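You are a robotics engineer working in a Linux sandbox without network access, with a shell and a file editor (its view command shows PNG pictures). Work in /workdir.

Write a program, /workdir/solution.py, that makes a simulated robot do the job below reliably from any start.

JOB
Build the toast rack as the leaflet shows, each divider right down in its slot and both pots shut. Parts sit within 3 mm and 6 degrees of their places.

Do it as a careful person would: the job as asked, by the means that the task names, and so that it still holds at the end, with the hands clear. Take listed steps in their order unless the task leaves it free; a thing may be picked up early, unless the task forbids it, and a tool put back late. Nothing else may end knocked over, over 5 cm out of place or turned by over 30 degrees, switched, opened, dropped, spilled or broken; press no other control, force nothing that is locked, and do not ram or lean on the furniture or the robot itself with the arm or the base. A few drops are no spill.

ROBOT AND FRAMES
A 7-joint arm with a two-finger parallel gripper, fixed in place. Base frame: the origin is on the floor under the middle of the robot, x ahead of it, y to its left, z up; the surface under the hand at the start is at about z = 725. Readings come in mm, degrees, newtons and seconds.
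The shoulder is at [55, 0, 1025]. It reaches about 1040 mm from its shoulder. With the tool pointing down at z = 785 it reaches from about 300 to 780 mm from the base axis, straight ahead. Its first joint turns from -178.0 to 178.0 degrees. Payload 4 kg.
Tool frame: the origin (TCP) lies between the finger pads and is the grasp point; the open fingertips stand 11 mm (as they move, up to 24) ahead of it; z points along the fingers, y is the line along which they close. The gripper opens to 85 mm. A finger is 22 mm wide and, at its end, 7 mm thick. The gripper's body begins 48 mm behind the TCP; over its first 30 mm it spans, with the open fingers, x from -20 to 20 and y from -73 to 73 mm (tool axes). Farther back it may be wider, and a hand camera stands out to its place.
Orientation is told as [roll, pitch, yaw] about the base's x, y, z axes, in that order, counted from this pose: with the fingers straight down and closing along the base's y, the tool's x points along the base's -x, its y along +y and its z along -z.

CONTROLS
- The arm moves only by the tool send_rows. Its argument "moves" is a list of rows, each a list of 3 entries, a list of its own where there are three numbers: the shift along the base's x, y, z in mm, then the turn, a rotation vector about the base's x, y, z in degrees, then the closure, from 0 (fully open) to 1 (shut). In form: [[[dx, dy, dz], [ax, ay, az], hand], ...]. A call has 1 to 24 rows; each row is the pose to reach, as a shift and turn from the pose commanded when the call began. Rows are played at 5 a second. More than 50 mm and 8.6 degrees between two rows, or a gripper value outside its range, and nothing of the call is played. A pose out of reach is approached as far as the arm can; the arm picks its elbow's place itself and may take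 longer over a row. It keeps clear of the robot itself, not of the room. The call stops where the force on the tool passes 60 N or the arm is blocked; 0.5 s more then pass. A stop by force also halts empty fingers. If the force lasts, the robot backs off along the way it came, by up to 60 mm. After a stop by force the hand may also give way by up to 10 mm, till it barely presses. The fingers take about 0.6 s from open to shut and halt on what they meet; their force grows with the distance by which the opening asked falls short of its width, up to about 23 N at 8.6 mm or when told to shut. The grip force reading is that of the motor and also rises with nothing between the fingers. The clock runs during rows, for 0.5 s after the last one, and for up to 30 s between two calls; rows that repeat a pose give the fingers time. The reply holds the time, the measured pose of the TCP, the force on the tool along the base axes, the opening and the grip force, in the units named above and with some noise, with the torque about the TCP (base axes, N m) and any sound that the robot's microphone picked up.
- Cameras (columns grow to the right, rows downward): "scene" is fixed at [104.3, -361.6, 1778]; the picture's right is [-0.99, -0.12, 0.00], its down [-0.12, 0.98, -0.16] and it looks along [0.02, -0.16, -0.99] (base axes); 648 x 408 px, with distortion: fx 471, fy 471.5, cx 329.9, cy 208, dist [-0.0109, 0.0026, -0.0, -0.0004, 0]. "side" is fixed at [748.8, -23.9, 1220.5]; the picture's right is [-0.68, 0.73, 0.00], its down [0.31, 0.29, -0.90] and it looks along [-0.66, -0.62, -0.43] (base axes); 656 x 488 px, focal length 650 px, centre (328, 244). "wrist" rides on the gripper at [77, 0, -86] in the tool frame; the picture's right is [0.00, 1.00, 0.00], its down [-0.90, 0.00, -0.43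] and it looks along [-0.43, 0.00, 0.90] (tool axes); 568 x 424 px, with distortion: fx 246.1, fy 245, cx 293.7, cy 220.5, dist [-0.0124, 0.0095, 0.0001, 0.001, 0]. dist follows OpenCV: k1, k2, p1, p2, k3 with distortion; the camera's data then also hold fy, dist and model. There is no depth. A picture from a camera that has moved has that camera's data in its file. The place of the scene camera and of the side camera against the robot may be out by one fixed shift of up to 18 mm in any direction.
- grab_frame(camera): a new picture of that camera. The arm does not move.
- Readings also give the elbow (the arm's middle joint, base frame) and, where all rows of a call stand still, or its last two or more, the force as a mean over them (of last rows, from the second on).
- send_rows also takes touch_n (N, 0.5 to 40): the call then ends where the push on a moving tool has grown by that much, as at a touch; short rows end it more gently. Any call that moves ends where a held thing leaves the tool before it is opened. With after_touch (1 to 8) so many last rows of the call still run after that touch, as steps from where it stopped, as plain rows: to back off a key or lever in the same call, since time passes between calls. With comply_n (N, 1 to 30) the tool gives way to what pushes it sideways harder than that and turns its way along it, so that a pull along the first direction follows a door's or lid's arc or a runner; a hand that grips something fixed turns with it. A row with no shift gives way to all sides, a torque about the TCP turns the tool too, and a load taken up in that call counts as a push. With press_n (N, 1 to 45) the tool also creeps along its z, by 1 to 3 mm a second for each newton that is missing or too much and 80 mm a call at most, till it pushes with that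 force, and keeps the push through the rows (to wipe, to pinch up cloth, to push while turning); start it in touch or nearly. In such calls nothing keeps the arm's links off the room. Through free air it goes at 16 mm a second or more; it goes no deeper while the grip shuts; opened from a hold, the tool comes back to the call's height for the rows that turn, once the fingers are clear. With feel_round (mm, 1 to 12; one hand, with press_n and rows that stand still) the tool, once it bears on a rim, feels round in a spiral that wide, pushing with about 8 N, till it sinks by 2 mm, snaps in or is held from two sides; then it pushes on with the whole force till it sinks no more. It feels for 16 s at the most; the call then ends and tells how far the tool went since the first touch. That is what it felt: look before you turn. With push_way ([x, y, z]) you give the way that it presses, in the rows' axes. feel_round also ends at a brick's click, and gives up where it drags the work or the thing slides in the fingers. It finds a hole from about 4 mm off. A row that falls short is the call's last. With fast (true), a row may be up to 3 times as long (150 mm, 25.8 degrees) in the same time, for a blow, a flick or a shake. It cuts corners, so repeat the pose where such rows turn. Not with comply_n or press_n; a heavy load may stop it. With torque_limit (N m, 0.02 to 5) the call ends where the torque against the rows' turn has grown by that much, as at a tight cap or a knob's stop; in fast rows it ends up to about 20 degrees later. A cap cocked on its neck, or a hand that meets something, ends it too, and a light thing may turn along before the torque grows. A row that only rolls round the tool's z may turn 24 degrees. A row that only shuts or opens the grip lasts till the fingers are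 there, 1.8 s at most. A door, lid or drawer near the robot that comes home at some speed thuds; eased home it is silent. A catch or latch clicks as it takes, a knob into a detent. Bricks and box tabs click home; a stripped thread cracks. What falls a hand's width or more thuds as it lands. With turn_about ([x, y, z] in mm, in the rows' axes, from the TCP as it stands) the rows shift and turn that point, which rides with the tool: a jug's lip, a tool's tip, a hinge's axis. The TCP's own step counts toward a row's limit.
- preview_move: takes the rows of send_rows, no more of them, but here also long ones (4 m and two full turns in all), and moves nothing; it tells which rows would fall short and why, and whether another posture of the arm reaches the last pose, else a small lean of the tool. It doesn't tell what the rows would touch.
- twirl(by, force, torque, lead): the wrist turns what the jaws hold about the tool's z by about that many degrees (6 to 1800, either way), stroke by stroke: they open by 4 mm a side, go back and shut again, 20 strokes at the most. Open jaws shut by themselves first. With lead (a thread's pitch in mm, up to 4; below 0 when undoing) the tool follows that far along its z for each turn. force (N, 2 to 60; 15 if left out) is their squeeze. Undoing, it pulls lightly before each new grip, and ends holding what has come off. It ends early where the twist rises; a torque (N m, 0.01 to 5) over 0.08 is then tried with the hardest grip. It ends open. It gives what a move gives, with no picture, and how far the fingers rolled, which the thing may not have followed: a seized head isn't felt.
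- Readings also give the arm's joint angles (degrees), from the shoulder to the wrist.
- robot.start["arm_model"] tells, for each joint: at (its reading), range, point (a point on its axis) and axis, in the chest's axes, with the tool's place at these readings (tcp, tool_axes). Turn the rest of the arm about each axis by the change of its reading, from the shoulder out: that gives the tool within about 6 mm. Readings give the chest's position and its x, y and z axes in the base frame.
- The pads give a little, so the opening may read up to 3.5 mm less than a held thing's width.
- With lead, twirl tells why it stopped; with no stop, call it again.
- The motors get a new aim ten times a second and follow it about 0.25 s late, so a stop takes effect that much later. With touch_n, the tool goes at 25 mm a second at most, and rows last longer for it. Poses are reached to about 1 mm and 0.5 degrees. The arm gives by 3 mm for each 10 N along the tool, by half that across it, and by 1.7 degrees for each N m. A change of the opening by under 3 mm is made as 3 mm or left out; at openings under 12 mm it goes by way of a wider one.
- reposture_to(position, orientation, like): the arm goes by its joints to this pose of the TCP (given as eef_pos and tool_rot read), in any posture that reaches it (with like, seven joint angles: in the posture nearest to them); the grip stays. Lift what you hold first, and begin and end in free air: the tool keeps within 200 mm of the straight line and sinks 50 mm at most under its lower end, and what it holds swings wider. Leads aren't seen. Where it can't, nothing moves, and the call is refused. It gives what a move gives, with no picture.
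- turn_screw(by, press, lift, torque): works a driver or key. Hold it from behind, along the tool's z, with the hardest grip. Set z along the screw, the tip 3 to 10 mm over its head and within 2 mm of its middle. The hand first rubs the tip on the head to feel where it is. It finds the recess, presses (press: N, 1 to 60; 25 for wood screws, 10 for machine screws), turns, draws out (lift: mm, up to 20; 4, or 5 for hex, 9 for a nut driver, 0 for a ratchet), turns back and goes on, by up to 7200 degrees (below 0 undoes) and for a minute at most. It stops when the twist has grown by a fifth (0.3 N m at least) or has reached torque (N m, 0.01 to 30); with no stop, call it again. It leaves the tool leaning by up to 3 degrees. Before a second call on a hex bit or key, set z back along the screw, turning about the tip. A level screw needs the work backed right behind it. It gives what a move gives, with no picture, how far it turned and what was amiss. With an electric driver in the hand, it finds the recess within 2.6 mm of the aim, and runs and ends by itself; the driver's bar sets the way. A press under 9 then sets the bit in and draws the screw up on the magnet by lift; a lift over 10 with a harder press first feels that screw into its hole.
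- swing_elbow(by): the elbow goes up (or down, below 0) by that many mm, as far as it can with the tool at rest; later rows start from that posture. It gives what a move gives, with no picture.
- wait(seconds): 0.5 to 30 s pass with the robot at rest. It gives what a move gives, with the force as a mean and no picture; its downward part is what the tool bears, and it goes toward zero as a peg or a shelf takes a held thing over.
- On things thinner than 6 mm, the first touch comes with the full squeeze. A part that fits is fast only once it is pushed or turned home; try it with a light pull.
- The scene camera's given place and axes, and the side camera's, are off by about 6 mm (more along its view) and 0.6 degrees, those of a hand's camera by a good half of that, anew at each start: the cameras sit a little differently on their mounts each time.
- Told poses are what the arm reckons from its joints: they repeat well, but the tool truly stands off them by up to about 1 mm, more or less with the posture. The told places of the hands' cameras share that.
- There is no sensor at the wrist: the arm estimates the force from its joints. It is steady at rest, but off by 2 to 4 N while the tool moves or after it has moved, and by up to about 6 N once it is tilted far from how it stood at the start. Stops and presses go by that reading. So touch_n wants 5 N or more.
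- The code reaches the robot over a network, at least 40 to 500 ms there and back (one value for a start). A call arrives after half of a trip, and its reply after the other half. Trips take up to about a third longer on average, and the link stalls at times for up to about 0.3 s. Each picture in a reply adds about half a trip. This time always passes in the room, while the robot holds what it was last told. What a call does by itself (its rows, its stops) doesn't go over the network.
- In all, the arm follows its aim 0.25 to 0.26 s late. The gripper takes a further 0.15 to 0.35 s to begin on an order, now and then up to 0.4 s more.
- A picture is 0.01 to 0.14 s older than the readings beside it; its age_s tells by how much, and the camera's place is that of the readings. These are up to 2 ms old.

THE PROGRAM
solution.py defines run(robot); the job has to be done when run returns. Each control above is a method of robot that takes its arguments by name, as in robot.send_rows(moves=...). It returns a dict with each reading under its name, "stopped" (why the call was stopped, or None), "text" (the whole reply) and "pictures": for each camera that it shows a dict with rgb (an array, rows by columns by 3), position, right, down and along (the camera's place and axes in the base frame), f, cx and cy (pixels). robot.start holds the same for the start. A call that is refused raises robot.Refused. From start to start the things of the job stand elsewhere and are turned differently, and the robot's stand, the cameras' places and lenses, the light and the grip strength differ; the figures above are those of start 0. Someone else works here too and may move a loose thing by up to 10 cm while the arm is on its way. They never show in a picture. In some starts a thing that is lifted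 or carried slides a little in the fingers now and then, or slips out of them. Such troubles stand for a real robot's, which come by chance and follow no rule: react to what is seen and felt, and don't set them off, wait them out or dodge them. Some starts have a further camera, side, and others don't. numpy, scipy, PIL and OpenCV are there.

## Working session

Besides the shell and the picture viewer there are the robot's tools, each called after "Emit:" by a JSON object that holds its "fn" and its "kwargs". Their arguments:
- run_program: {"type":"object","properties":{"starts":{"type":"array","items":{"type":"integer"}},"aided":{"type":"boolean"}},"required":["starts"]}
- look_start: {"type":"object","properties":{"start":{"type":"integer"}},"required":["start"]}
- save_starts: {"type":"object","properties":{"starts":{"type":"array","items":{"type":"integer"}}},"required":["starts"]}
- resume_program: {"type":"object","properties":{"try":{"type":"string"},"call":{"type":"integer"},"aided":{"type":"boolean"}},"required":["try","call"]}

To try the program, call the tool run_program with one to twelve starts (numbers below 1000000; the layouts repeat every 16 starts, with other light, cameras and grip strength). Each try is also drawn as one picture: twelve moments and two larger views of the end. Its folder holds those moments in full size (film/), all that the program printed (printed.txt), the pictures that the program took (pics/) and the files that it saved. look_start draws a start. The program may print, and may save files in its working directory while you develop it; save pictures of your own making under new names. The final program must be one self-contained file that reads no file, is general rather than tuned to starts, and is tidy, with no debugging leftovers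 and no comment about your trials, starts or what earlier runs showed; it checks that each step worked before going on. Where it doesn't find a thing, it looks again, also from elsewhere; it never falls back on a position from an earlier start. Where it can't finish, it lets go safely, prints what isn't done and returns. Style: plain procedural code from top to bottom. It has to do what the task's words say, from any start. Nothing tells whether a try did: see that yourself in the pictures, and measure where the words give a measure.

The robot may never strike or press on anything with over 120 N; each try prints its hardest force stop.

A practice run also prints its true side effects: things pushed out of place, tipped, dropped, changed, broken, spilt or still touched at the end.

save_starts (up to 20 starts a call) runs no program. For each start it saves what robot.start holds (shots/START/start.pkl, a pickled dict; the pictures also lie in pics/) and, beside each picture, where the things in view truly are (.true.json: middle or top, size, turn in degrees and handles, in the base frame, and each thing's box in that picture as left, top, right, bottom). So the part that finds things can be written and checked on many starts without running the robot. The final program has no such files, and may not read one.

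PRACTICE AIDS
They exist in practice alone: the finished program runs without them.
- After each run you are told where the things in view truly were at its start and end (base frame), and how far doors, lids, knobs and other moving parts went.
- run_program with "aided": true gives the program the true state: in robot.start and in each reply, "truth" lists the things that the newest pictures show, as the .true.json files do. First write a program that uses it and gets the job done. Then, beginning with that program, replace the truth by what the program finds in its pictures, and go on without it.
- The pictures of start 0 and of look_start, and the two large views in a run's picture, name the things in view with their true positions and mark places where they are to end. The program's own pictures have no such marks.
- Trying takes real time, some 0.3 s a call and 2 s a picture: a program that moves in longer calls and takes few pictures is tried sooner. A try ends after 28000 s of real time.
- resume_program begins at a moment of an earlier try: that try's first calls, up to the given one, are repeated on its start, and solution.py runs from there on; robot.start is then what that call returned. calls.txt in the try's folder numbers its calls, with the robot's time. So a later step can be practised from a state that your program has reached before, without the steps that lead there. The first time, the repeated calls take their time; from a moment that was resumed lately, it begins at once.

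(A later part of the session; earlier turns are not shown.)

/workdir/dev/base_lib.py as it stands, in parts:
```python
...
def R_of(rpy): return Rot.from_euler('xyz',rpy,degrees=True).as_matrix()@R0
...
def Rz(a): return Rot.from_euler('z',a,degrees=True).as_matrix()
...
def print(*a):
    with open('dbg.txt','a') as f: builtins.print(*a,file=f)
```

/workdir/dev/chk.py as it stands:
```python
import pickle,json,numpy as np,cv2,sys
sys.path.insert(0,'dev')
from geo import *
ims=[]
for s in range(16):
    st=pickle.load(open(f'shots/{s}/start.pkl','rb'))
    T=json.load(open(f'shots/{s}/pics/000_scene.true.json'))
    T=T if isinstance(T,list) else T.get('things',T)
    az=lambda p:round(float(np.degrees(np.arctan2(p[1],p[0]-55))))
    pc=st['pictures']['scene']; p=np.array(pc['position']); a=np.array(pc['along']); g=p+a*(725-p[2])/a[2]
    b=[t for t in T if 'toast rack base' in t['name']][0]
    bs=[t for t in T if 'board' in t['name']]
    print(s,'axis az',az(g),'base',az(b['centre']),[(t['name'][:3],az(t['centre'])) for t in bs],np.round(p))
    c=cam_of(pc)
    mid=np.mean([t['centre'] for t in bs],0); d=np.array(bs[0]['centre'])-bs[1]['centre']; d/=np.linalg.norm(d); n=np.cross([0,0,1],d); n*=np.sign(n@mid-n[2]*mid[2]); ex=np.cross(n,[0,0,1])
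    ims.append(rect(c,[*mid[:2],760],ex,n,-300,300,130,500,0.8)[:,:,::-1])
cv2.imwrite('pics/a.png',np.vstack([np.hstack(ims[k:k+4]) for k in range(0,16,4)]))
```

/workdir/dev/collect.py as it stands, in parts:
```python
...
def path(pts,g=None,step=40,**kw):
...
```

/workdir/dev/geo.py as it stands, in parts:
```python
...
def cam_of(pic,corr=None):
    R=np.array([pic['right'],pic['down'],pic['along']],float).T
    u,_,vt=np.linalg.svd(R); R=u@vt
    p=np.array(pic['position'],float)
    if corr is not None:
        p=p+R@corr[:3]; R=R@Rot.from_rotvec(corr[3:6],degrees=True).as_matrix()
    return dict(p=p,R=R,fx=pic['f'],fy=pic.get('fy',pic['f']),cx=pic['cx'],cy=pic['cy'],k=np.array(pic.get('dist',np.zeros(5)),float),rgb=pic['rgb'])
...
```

View /workdir/pics/a.png

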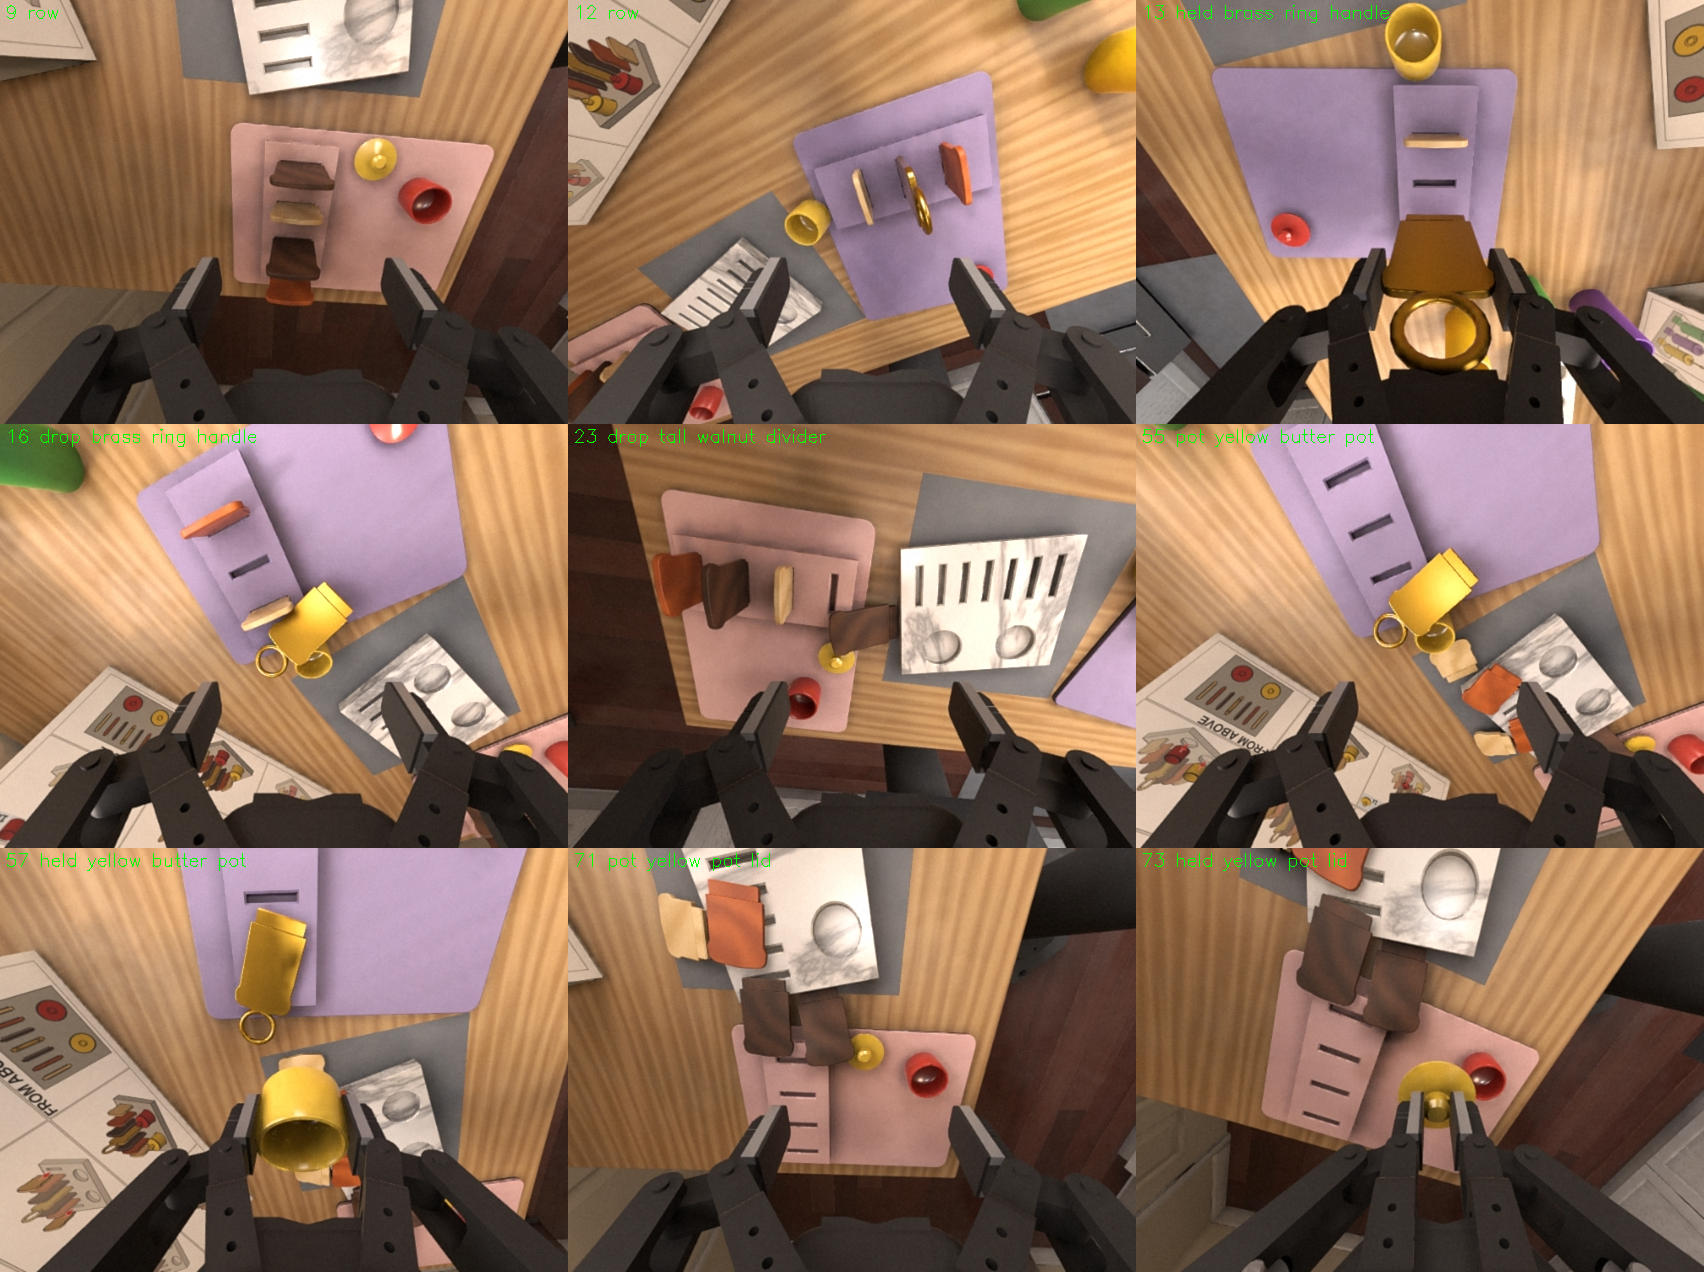

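```bash
cd /workdir && python - <<'E'
import re
s=open('dev/chk.py').read()
s=s.replace("mid=np.mean([t['centre'] for t in bs],0); d=np.array(bs[0]['centre'])-bs[1]['centre']; d/=np.linalg.norm(d); n=np.cross([0,0,1],d); n*=np.sign(n@mid-n[2]*mid[2]); ex=np.cross(n,[0,0,1])","mid=np.array(b['centre']); n=Rz(-45 if s in (2,8,14) else -90)[:,0]; ex=np.cross(n,[0,0,1])")
open('dev/chk.py','w').write(s)
E
python dev/chk.py
```

```text
0 axis az -83 base -90 [('pin', -65), ('pur', -117)] [ 104. -362. 1778.]
1 axis az -88 base -87 [('pur', -114)] [ 124. -324. 1721.]
2 axis az -48 base -53 [('pur', -73)] [ 230. -468. 1722.]
3 axis az -90 base -93 [('pur', -119)] [ -17. -409. 1777.]
4 axis az -84 base -92 [('pin', -66)] [  14. -617. 1790.]
5 axis az -80 base -79 [('pin', -54)] [-125. -386. 1701.]
6 axis az -84 base -86 [('pur', -113)] [ 104. -315. 1780.]
7 axis az -92 base -95 [('pin', -68)] [-181. -441. 1784.]
8 axis az -48 base -57 [('pin', -22)] [ 321. -506. 1750.]
9 axis az -92 base -95 [('pin', -63)] [-1.000e+00 -3.260e+02  1.779e+03]
10 axis az -85 base -85 [('pur', -115)] [ -41. -585. 1742.]
11 axis az -71 base -78 [('pur', -108)] [ 328. -416. 1806.]
12 axis az -87 base -92 [('pur', -118)] [ 176. -368. 1694.]
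13 axis az -87 base -92 [('pin', -64), ('pur', -118)] [ 104. -526. 1743.]
14 axis az -41 base -55 [('pin', -24)] [  83. -213. 1748.]
15 axis az -74 base -80 [('pur', -113)] [ 227. -473. 1772.]
```

View /workdir/pics/a.png

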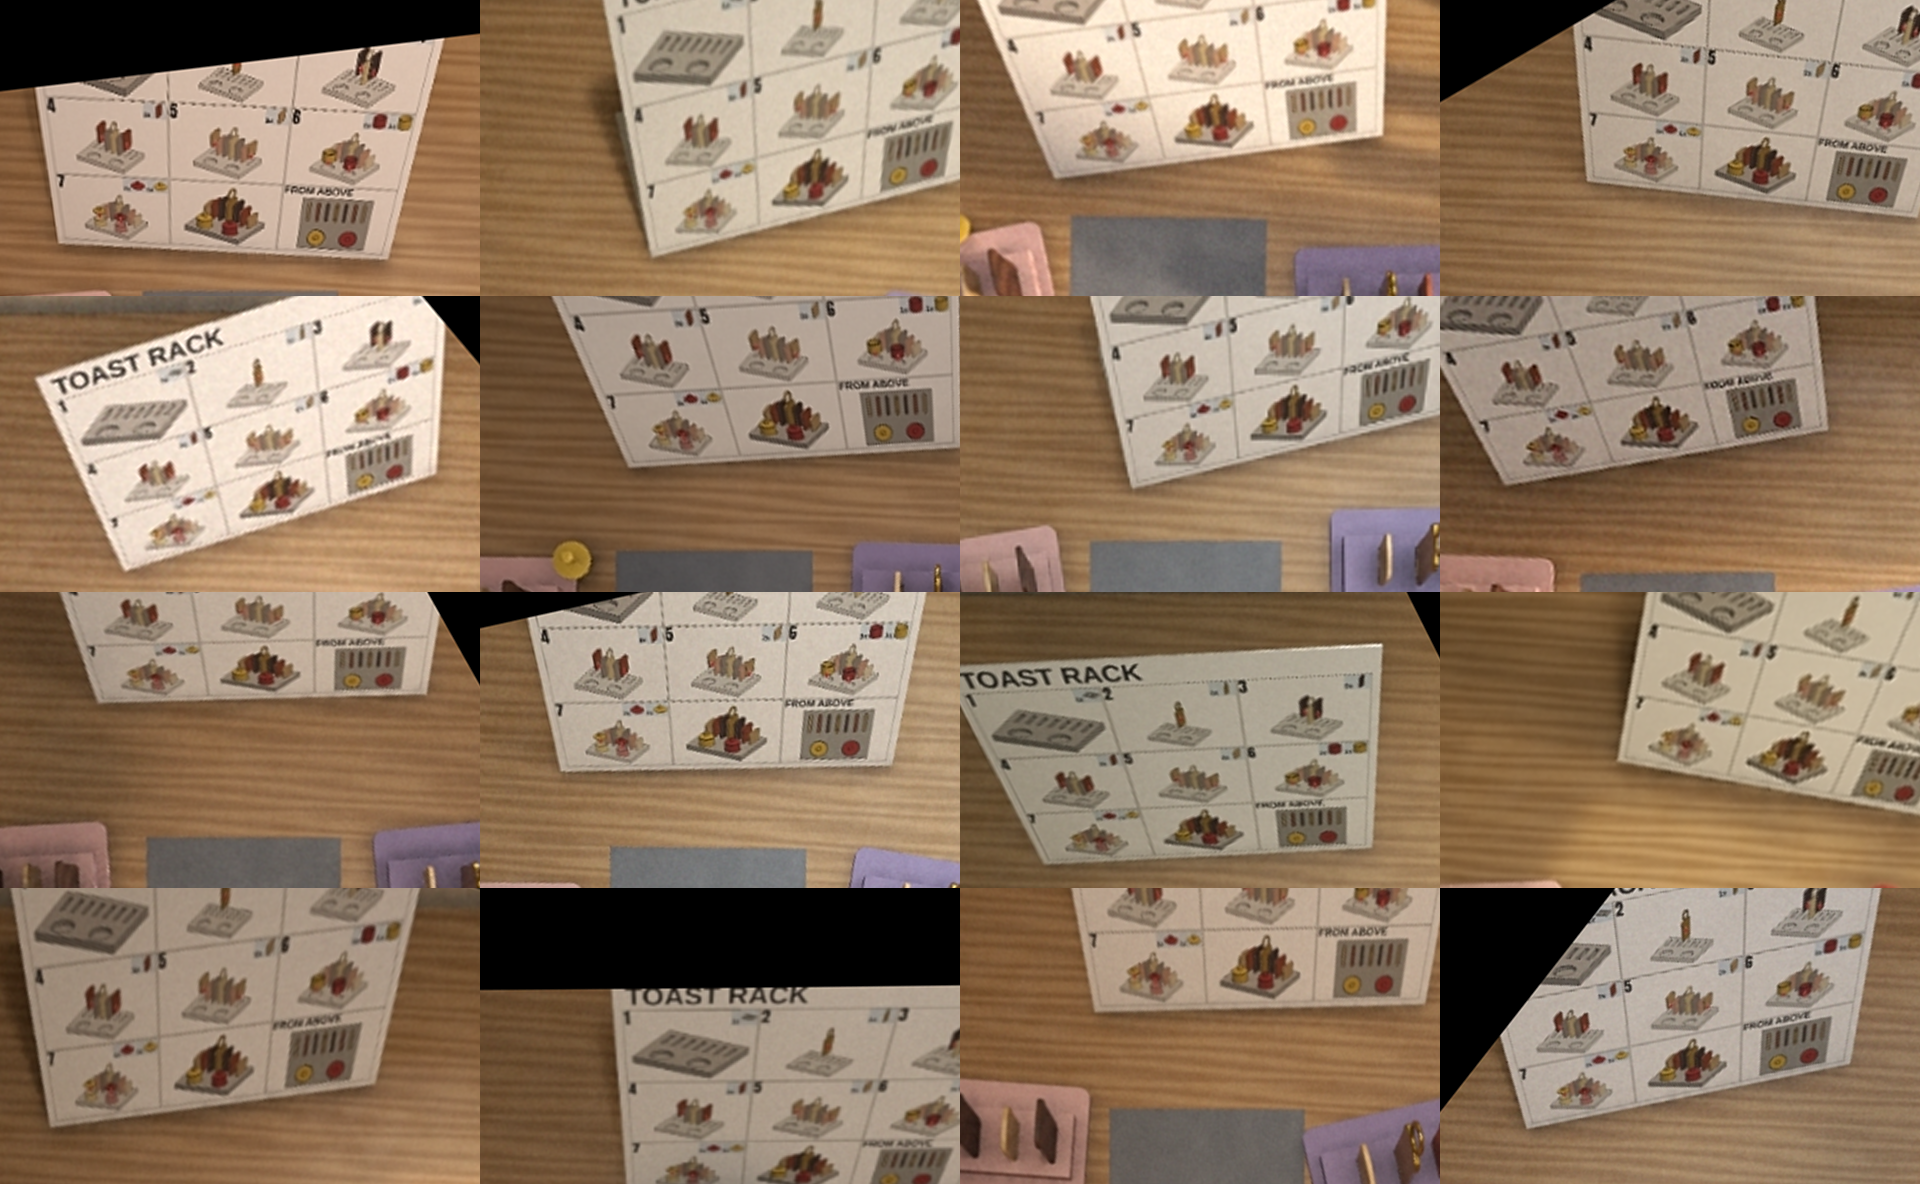

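```bash
cd /workdir && cat > dev/chk.py <<'E'
import pickle,numpy as np,sys
sys.path.insert(0,'dev')
from geo import *
np.set_printoptions(suppress=True,linewidth=200,precision=2)
for run in ('007_start0','007_start5','008_start17','008_start22'):
    L=[l for l in pickle.load(open(f'runs/{run}/log.pkl','rb')) if l['cam']=='wrist']
    A=[];b=[];rv=[]
    for l in L:
        c=cam_of(l['pic']); R=R_of(l['rot']); rv.append(R.T@c['R'])
    M=Rot.from_matrix(rv).mean().as_matrix()
    e=Rot.from_matrix([M.T@r for r in rv]).as_rotvec(degrees=True)
    for l in L:
        c=cam_of(l['pic']); R=c['R']@M.T
        A.append(np.c_[R,np.eye(3)]); b.append(c['p']-l['pos'])
    A=np.vstack(A); b=np.concatenate(b); x=np.linalg.lstsq(A,b,rcond=None)[0]; r=(A@x-b).reshape(-1,3)
    print(run,x,'res',r.std(0),abs(r).max(0),'rot',e.std(0),abs(e).max(0)); print(M.ravel())
print({k:v for k,v in L[3]['pic'].items() if k!='rgb'})
E
python dev/chk.py; sed -n 1,12p runs/007_start0/dbg.txt | cut -c1-220
```

```text
007_start0 [ 76.81   0.07 -86.24   1.02  -0.01  -0.43] res [0.18 0.2  0.3 ] [0.5  0.54 0.96] rot [0.05 0.05 0.04] [0.1  0.14 0.1 ]
[-0.   -0.9  -0.43  1.   -0.   -0.    0.   -0.43  0.9 ]
007_start5 [ 76.79   0.01 -86.48   0.15   0.8   -0.62] res [0.19 0.16 0.21] [0.42 0.78 0.94] rot [0.05 0.05 0.03] [0.09 0.11 0.08]
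[ 0.   -0.9  -0.43  1.    0.    0.    0.   -0.43  0.9 ]
008_start17 [ 75.67   0.04 -84.44  -1.08   0.16  -1.06] res [0.15 0.13 0.22] [0.44 0.37 0.9 ] rot [0.06 0.08 0.04] [0.14 0.16 0.1 ]
[-0.   -0.9  -0.43  1.   -0.   -0.   -0.   -0.43  0.9 ]
008_start22 [ 76.75   0.02 -86.15  -0.81  -0.4   -0.25] res [0.19 0.16 0.28] [0.56 0.41 0.96] rot [0.07 0.05 0.08] [0.16 0.19 0.4 ]
[-0.   -0.9  -0.43  1.   -0.   -0.   -0.   -0.43  0.9 ]
{'position': array([ -12.7, -447.7, 1011.6]), 'right': array([ 0.27,  0.96, -0.  ]), 'down': array([ 0.87, -0.24,  0.42]), 'along': array([ 0.41, -0.11, -0.91]), 'f': 246.1, 'cx': 293.7, 'cy': 220.5, 'fy': 245.0, 'dist': array([-0.01,  0.01,  0.  ,  0.  ,  0.  ]), 'model': 'radial', 'age_s': 0.017}
('brass ring handle', 0) grip 57.1 0 [-0.2, 1.0, 0.2]
   lifted (array([-0.3, -0.5, 18. ]), 1) 57.1
   above (array([-0.2,  0. , 18.1]), 0) 57.1
   pre (array([-0. ,  0.6, 18.2]), 0) 57.1 [0.2, 0.3, 0.0]
   TEXT 23.1 ["stopped in row 9: the force on the tool changed by as much as was asked; the commanded pose now lies on the row's line, as far along as the tool got"] [18.5, -606.6, 814.9] 57.1 [-0.8, -0.3, 2.5]
   down stopped in row 9: the force on the tool changed by as much as was asked; the commanded pose now lies on the row's line, as far along as the tool got [-0.6 -0.9  0.7] [-0.8, -0.3, 2.5]
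    [-0.1 -0.3  0.3] 0
   placed [-0.1 -0.3  0.3] 0 80.0
('tall walnut divider', 1) grip 57.1 0 [-1.1, 0.6, -0.9]
   lifted (array([-0.1, -0.4, 34.1]), 0) 57.1
   above (array([ 0.9, -0.4, 29.2]), 0) 57.1
   pre (array([ 1.4,  0. , 29.5]), 0) 57.1 [-0.5, 1.1, 0.0]
```

```bash
mkdir -p /workdir/dev/src && cd /workdir/dev/src && cat > 10_shapes.py <<'E'
"""Build the toast rack, guided by the wrist camera.

Every thing is found by fitting its shape to the edges in the pictures. Each part is picked,
measured again in the fingers, lowered into its place under a touch guard and then checked.
A part that has slipped, fallen or been moved is searched for and, if need be, set down and
taken anew. Lengths are mm, angles degrees, poses 4 x 4 matrices in the robot's base frame.
"""
import cv2
import numpy as np
from numpy.linalg import inv, norm
from scipy import ndimage
from scipy.spatial.transform import Rotation


# ---------------------------------------------------------------- poses

def shift(x, y, z):
    pose = np.eye(4)
    pose[:3, 3] = x, y, z
    return pose


def turn(x, y, z):
    pose = np.eye(4)
    pose[:3, :3] = cv2.Rodrigues(np.radians(np.array([x, y, z], float)))[0]
    return pose


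def apply(pose, points):
    return points @ pose[:3, :3].T + pose[:3, 3]


def raised(pose, height):
    return shift(0, 0, height) @ pose


def unit(vectors):
    return vectors / np.maximum(norm(vectors, axis=-1, keepdims=True), 1e-9)


def dot(a, b):
    return (a * b).sum(-1)


def angle(a, b):
    return np.degrees(np.arccos(np.clip(dot(unit(a), unit(b)), -1, 1)))


def turn_between(start, end):
    """The rotation vector, in base axes, that takes one pose's axes to the other's."""
    return Rotation.from_matrix(end[:3, :3] @ start[:3, :3].T).as_rotvec(degrees=True)


def swing(a, b):
    """The shortest turn from direction a to direction b, as a rotation vector."""
    return unit(np.cross(a, b)) * angle(a, b)


UP = np.array([0.0, 0.0, 1.0])
FINGERS_DOWN = turn(0, 180, 0)


# ---------------------------------------------------------------- shapes

def prism(outline, bottom, top):
    """Rings of corners of an outline in x and y, drawn out along z."""
    outline = np.array(outline, float)
    middle = np.tile(outline.mean(0), (len(outline), 1))
    return np.array([np.c_[ring, np.full(len(ring), z)] for ring, z in
                     ((middle, bottom), (outline, bottom), (outline, top), (middle, top))])


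def block(x0, x1, y0, y1, z0, z1):
    return prism([(x0, y0), (x1, y0), (x1, y1), (x0, y1)], z0, z1)


def lathe(profile, sides=32):
    """Rings of corners of a profile of (radius, z), spun round z."""
    a = np.arange(sides) * 2 * np.pi / sides
    return np.array([np.c_[r * np.cos(a), r * np.sin(a), np.full(sides, z)] for r, z in profile])


def triangles_of(rings):
    a, d = rings[:-1], rings[1:]
    b, c = np.roll(a, -1, 1), np.roll(d, -1, 1)
    faces = np.concatenate([np.stack([a, b, c], 2), np.stack([a, c, d], 2)]).reshape(-1, 3, 3)
    return faces[norm(np.cross(faces[:, 1] - faces[:, 0], faces[:, 2] - faces[:, 0]), axis=1) > 1e-6]


def edges_of(rings, step):
    """Samples along the edges: place, direction and the normals of the two faces that meet."""
    a, d = rings[:-1], rings[1:]
    b, c = np.roll(a, -1, 1), np.roll(d, -1, 1)
    normals = unit(np.cross(c - a, d - b))
    round_rings = np.stack([d[:-1], c[:-1], normals[:-1], normals[1:]], 2).reshape(-1, 4, 3)
    across_rings = np.stack([a, d, np.roll(normals, 1, 1), normals], 2).reshape(-1, 4, 3)
    samples = []
    for start, end, one, other in np.concatenate([round_rings, across_rings]):
        length = norm(end - start)
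        if length > 0.5 and one @ other < 0.999:
            count = max(1, round(length / step))
            samples += [(start + (end - start) * (k + 0.5) / count, (end - start) / length, one, other)
                        for k in range(count)]
    return np.array(samples)


def shape(bodies, step, holes=()):
    """Triangles, edge samples and scattered skin points of some bodies, with the rims of holes."""
    faces = np.concatenate([triangles_of(rings) for rings in bodies])
    edges = np.concatenate([edges_of(rings, step) for rings in bodies])
    rims = np.concatenate([edges[:0]] + [edges_of(rings[::-1], step) for rings in holes])
    rims = rims[rims[:, 2, 2] < -0.9]
    rims[:, 2] = UP
    spans = np.cross(faces[:, 1] - faces[:, 0], faces[:, 2] - faces[:, 0])
    areas = norm(spans, axis=1) / 2
    dice = np.random.default_rng(0)
    picks = dice.choice(len(faces), int(areas.sum() / 2), p=areas / areas.sum())
    skin = (faces[picks] * dice.dirichlet([1, 1, 1], len(picks))[:, :, None]).sum(1)
    corners = faces.reshape(-1, 3)
    middle = (corners.min(0) + corners.max(0)) / 2
    return dict(faces=faces, edges=np.concatenate([edges, rims]),
                is_hole=np.arange(len(edges) + len(rims)) >= len(edges),
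                skin=skin, normals=unit(spans)[picks],
                middle=middle, radius=norm(corners - middle, axis=1).max())


def slot_hole(x, y, top):
    return block(x - 3.4, x + 3.4, y - 22.3, y + 22.3, top - SLOT_DEPTH, top - 1.2)


def divider_shape(height, ring=False):
    """A slice of toast standing on its tenon, x across its faces and y along its width."""
    half = [(22, 0), (22, SLOT_DEPTH), (26, SLOT_DEPTH), (26, height - 22), (28.7, height - 15),
            (26, height - 7), (22, height - 3), (13, height - 1)]
    bodies = [prism(half + [(0, height)] + [(-y, z) for y, z in half[::-1]], -3, 3)]
    if ring:
        tube = [(15.75 + 2.75 * np.cos(a), 2.75 * np.sin(a)) for a in np.radians(range(0, 361, 45))]
        bodies.append(lathe(tube, 24) + [0, height + 16.5, 0])
    return shape([rings[..., [2, 0, 1]] for rings in bodies], 3)


def board_shape(slots):
    arc = np.radians([0, 30, 60, 90])
    quarter = np.c_[98 + 12 * np.cos(arc), 138 + 12 * np.sin(arc)]
    half = np.concatenate([quarter, quarter[::-1] * [-1, 1]])
    bodies = [prism(np.concatenate([half, -half]), 0, 8), block(-100, 100, 35, 105, 8, HOLDER_TOP)]
    return shape(bodies, 8, [slot_hole(x, HOLDER_ROW, HOLDER_TOP) for x in slots])


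SLOT_DEPTH, WELL_DEPTH, PLUG_DEPTH = 11.5, 9.0, 6.0
BASE_TOP, SLOT_ROW, WELL_ROW = 20.0, 36.5, -42.2
HOLDER_TOP, HOLDER_ROW = 23.0, 70.0
POT_HEIGHT = 36.0
HOLDER_SLOTS = {'pink': (-72, -24, 24, 72), 'purple': (-48, 0, 48)}

BASE = shape([block(-95, 95, -77.5, 77.5, 0, BASE_TOP)], 5,
             [slot_hole(x, SLOT_ROW, BASE_TOP) for x in range(-75, 76, 25)]
             + [lathe([(0, 11), (24, 11), (24, 18.8), (0, 18.8)]) + [x, WELL_ROW, 0] for x in (-45, 45)])
POT = shape([lathe([(0, 0), (23, 0), (23, POT_HEIGHT), (20.5, POT_HEIGHT), (20.5, 3), (0, 3)])], 4)
LID = shape([lathe([(0, 0), (19.5, 0), (19.5, 6), (23.5, 6), (23.5, 8), (8, 10.5), (8, 21), (5, 25), (0, 25)])], 4)
E
cat > 30_motion.py <<'E'
# ---------------------------------------------------------------- moving

def polar(pose):
    """Radius, bearing and height of the TCP, the tool's lean, and its twist from the bearing."""
    x, y, z = pose[:3, 3] - SHOULDER
    bearing = np.degrees(np.arctan2(y, x))
    lean = swing(UP, -pose[:3, 2])
    plumb = turn(*-lean) @ pose @ FINGERS_DOWN
    twist = np.degrees(np.arctan2(plumb[1, 0], plumb[0, 0]))
    return np.array([np.hypot(x, y), bearing, z, lean[0], lean[1], (twist - bearing) % 360])


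def from_polar(radius, bearing, height, lean_x, lean_y, twist):
    place = SHOULDER + apply(turn(0, 0, bearing), np.array([radius, 0, height]))
    return shift(*place) @ turn(lean_x, lean_y, 0) @ turn(0, 0, twist + bearing) @ FINGERS_DOWN


def take_reading(reply):
    axes = np.eye(4)
    axes[:3, :3] = Rotation.from_euler('xyz', reply['tool_rot'], degrees=True).as_matrix()
    arm.update(pose=shift(*reply['eef_pos']) @ axes @ FINGERS_DOWN, opening=reply['opening'])
    return reply


def rows_to(poses):
    return [[(pose[:3, 3] - arm['pose'][:3, 3]).tolist(), turn_between(arm['pose'], pose).tolist(),
             arm['closure']] for pose in poses]


def follow(poses, step=40, **options):
    """Go through the poses on straight lines. False if the arm was stopped or fell short."""
    rows = [arm['pose']]
    for pose in poses:
        start = rows[-1]
        way, twist = pose[:3, 3] - start[:3, 3], turn_between(start, pose)
        count = int(max(norm(way) / step, norm(twist) / 7.5)) + 1
        for share in np.arange(1, count + 1) / count:
            rows.append(turn(*twist * share) @ start)
            rows[-1][:3, 3] = start[:3, 3] + way * share
    for first in range(1, len(rows), 23):
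        some = rows[first:first + 23]
        reply = take_reading(arm['robot'].send_rows(moves=rows_to(some + some[-1:]), **options))
        missed = norm(arm['pose'][:3, 3] - some[-1][:3, 3]) > 5 or norm(turn_between(arm['pose'], some[-1])) > 3
        if reply['stopped'] or missed:
            log('   halt', reply['text'].split('\n')[0][:150], reply['eef_pos'], some[-1][:3, 3], reply['contact_force'], reply['joint angles'])  #DBG
            return False
    return True
E
cat > /workdir/dev/col2.py <<'E'
SHOULDER=np.array([55,0,1025.]); arm={}
import pickle,builtins
LOG=[]
def log(*a):
    with open('dbg.txt','a') as f: builtins.print(*a,file=f)
def snap(tag):
    l=take_reading(arm['robot'].wait(seconds=0.5)); o=arm['robot'].grab_frame(camera='wrist')
    LOG.append(dict(tag=tag,cam='wrist',pic=o['pictures']['wrist'],pos=l['eef_pos'],rot=l['tool_rot'],open=l['opening'],j=l['joint angles'],truth=o.get('truth')))
def goto(T):
    a,b=polar(arm['pose']),polar(T); n=int(max(abs(a[1]-b[1])/4,abs(a[5]-b[5])/20))+1
    log(arm['robot'].preview_move(moves=rows_to([from_polar(*(a+(b-a)*k/3)) for k in (1,2,3)]))['text'])
    follow([from_polar(*(a+(b-a)*k/n)) for k in range(1,n+1)])
def run(robot):
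    arm.update(robot=robot,closure=0.0); take_reading(robot.start)
    LOG.append(dict(tag='start',cam='wrist',pic=robot.start['pictures']['wrist'],pos=robot.start['eef_pos'],rot=robot.start['tool_rot'],open=85,j=0,truth=robot.start['truth']))
    sc=robot.start['pictures']['scene']; g=np.array(sc['position'])+np.array(sc['along'])*(725-sc['position'][2])/sc['along'][2]
    az=np.degrees(np.arctan2(g[1],g[0]-55))
    pc=robot.start['pictures']['wrist']; C=shift(*pc['position']); C[:3,:3]=np.array([pc['right'],pc['down'],pc['along']]).T; M=inv(arm['pose'])@C
    for r,lean,d in ((410,15,-32),(410,15,0),(410,15,32),(560,33,30),(560,33,0),(560,33,-30)):
        goto(shift(*SHOULDER)@turn(0,0,az+d)@shift(r,0,25)@turn(0,-lean,0)@turn(0,0,180)@FINGERS_DOWN); snap('survey')
    b=[t for t in robot.start['truth'] if t['name']=='toast rack base'][0]; c=np.array(b['centre'])+[0,0,10]; az=np.degrees(np.arctan2(c[1],c[0]-55))
    for tw,lean in ((300,12),(180,5),(60,12)):
        T=turn(0,0,az+tw)@turn(0,-lean,0)@FINGERS_DOWN; eye=(T@M)[:3,3]; ray=(T@M)[:3,:3]@unit(np.array([0,-0.33,1]))
        goto(shift(*(c-ray*270-eye))@T); snap('base')
    pickle.dump(LOG,open('log.pkl','wb'))
E
cd /workdir && cat dev/src/10_shapes.py dev/src/30_motion.py dev/col2.py > solution.py && time python -c "
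import solution as s
for S in (s.BASE,s.POT,s.LID,s.divider_shape(91.5,True),s.board_shape((-48,0,48))):
    f=S['faces']; print(len(f),len(S['edges']),S['is_hole'].sum(),len(S['skin']),S['middle'],S['radius'],(s.dot(f[:,0],s.np.cross(f[:,1],f[:,2]))).sum()/6)
print(s.BASE['edges'][s.BASE['is_hole']][[0,3,-1]])
"
```

```text
16 496 204 36350 [ 0.  0. 10.] 123.00914600142544 589000.0
256 672 0 6370 [ 0.  0. 18.] 29.206163733020468 16155.819746799612
448 448 0 2552 [ 0.   0.  12.5] 24.38237068047322 15295.731547137844
452 628 0 6280 [ 0.    0.   63.25] 67.03403986035751 29797.65873978658
80 458 42 87980 [ 0.   0.  11.5] 181.57237162446842 736848.0
[[[-75.          14.2         18.8       ]
  [  1.           0.           0.        ]
  [  0.           0.           1.        ]
  [  0.           1.           0.        ]]

 [[-71.6         26.58888889  18.8       ]
  [  0.           1.           0.        ]
  [  0.           0.           1.        ]
  [ -1.           0.          -0.        ]]

 [[ 68.76942336 -44.54108386  18.8       ]
  [  0.09801714   0.99518473   0.        ]
  [  0.           0.           1.        ]
  [ -0.99518473   0.09801714   0.        ]]]
real	0m0.564s
user	0m0.644s
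sys	0m0.120s
```

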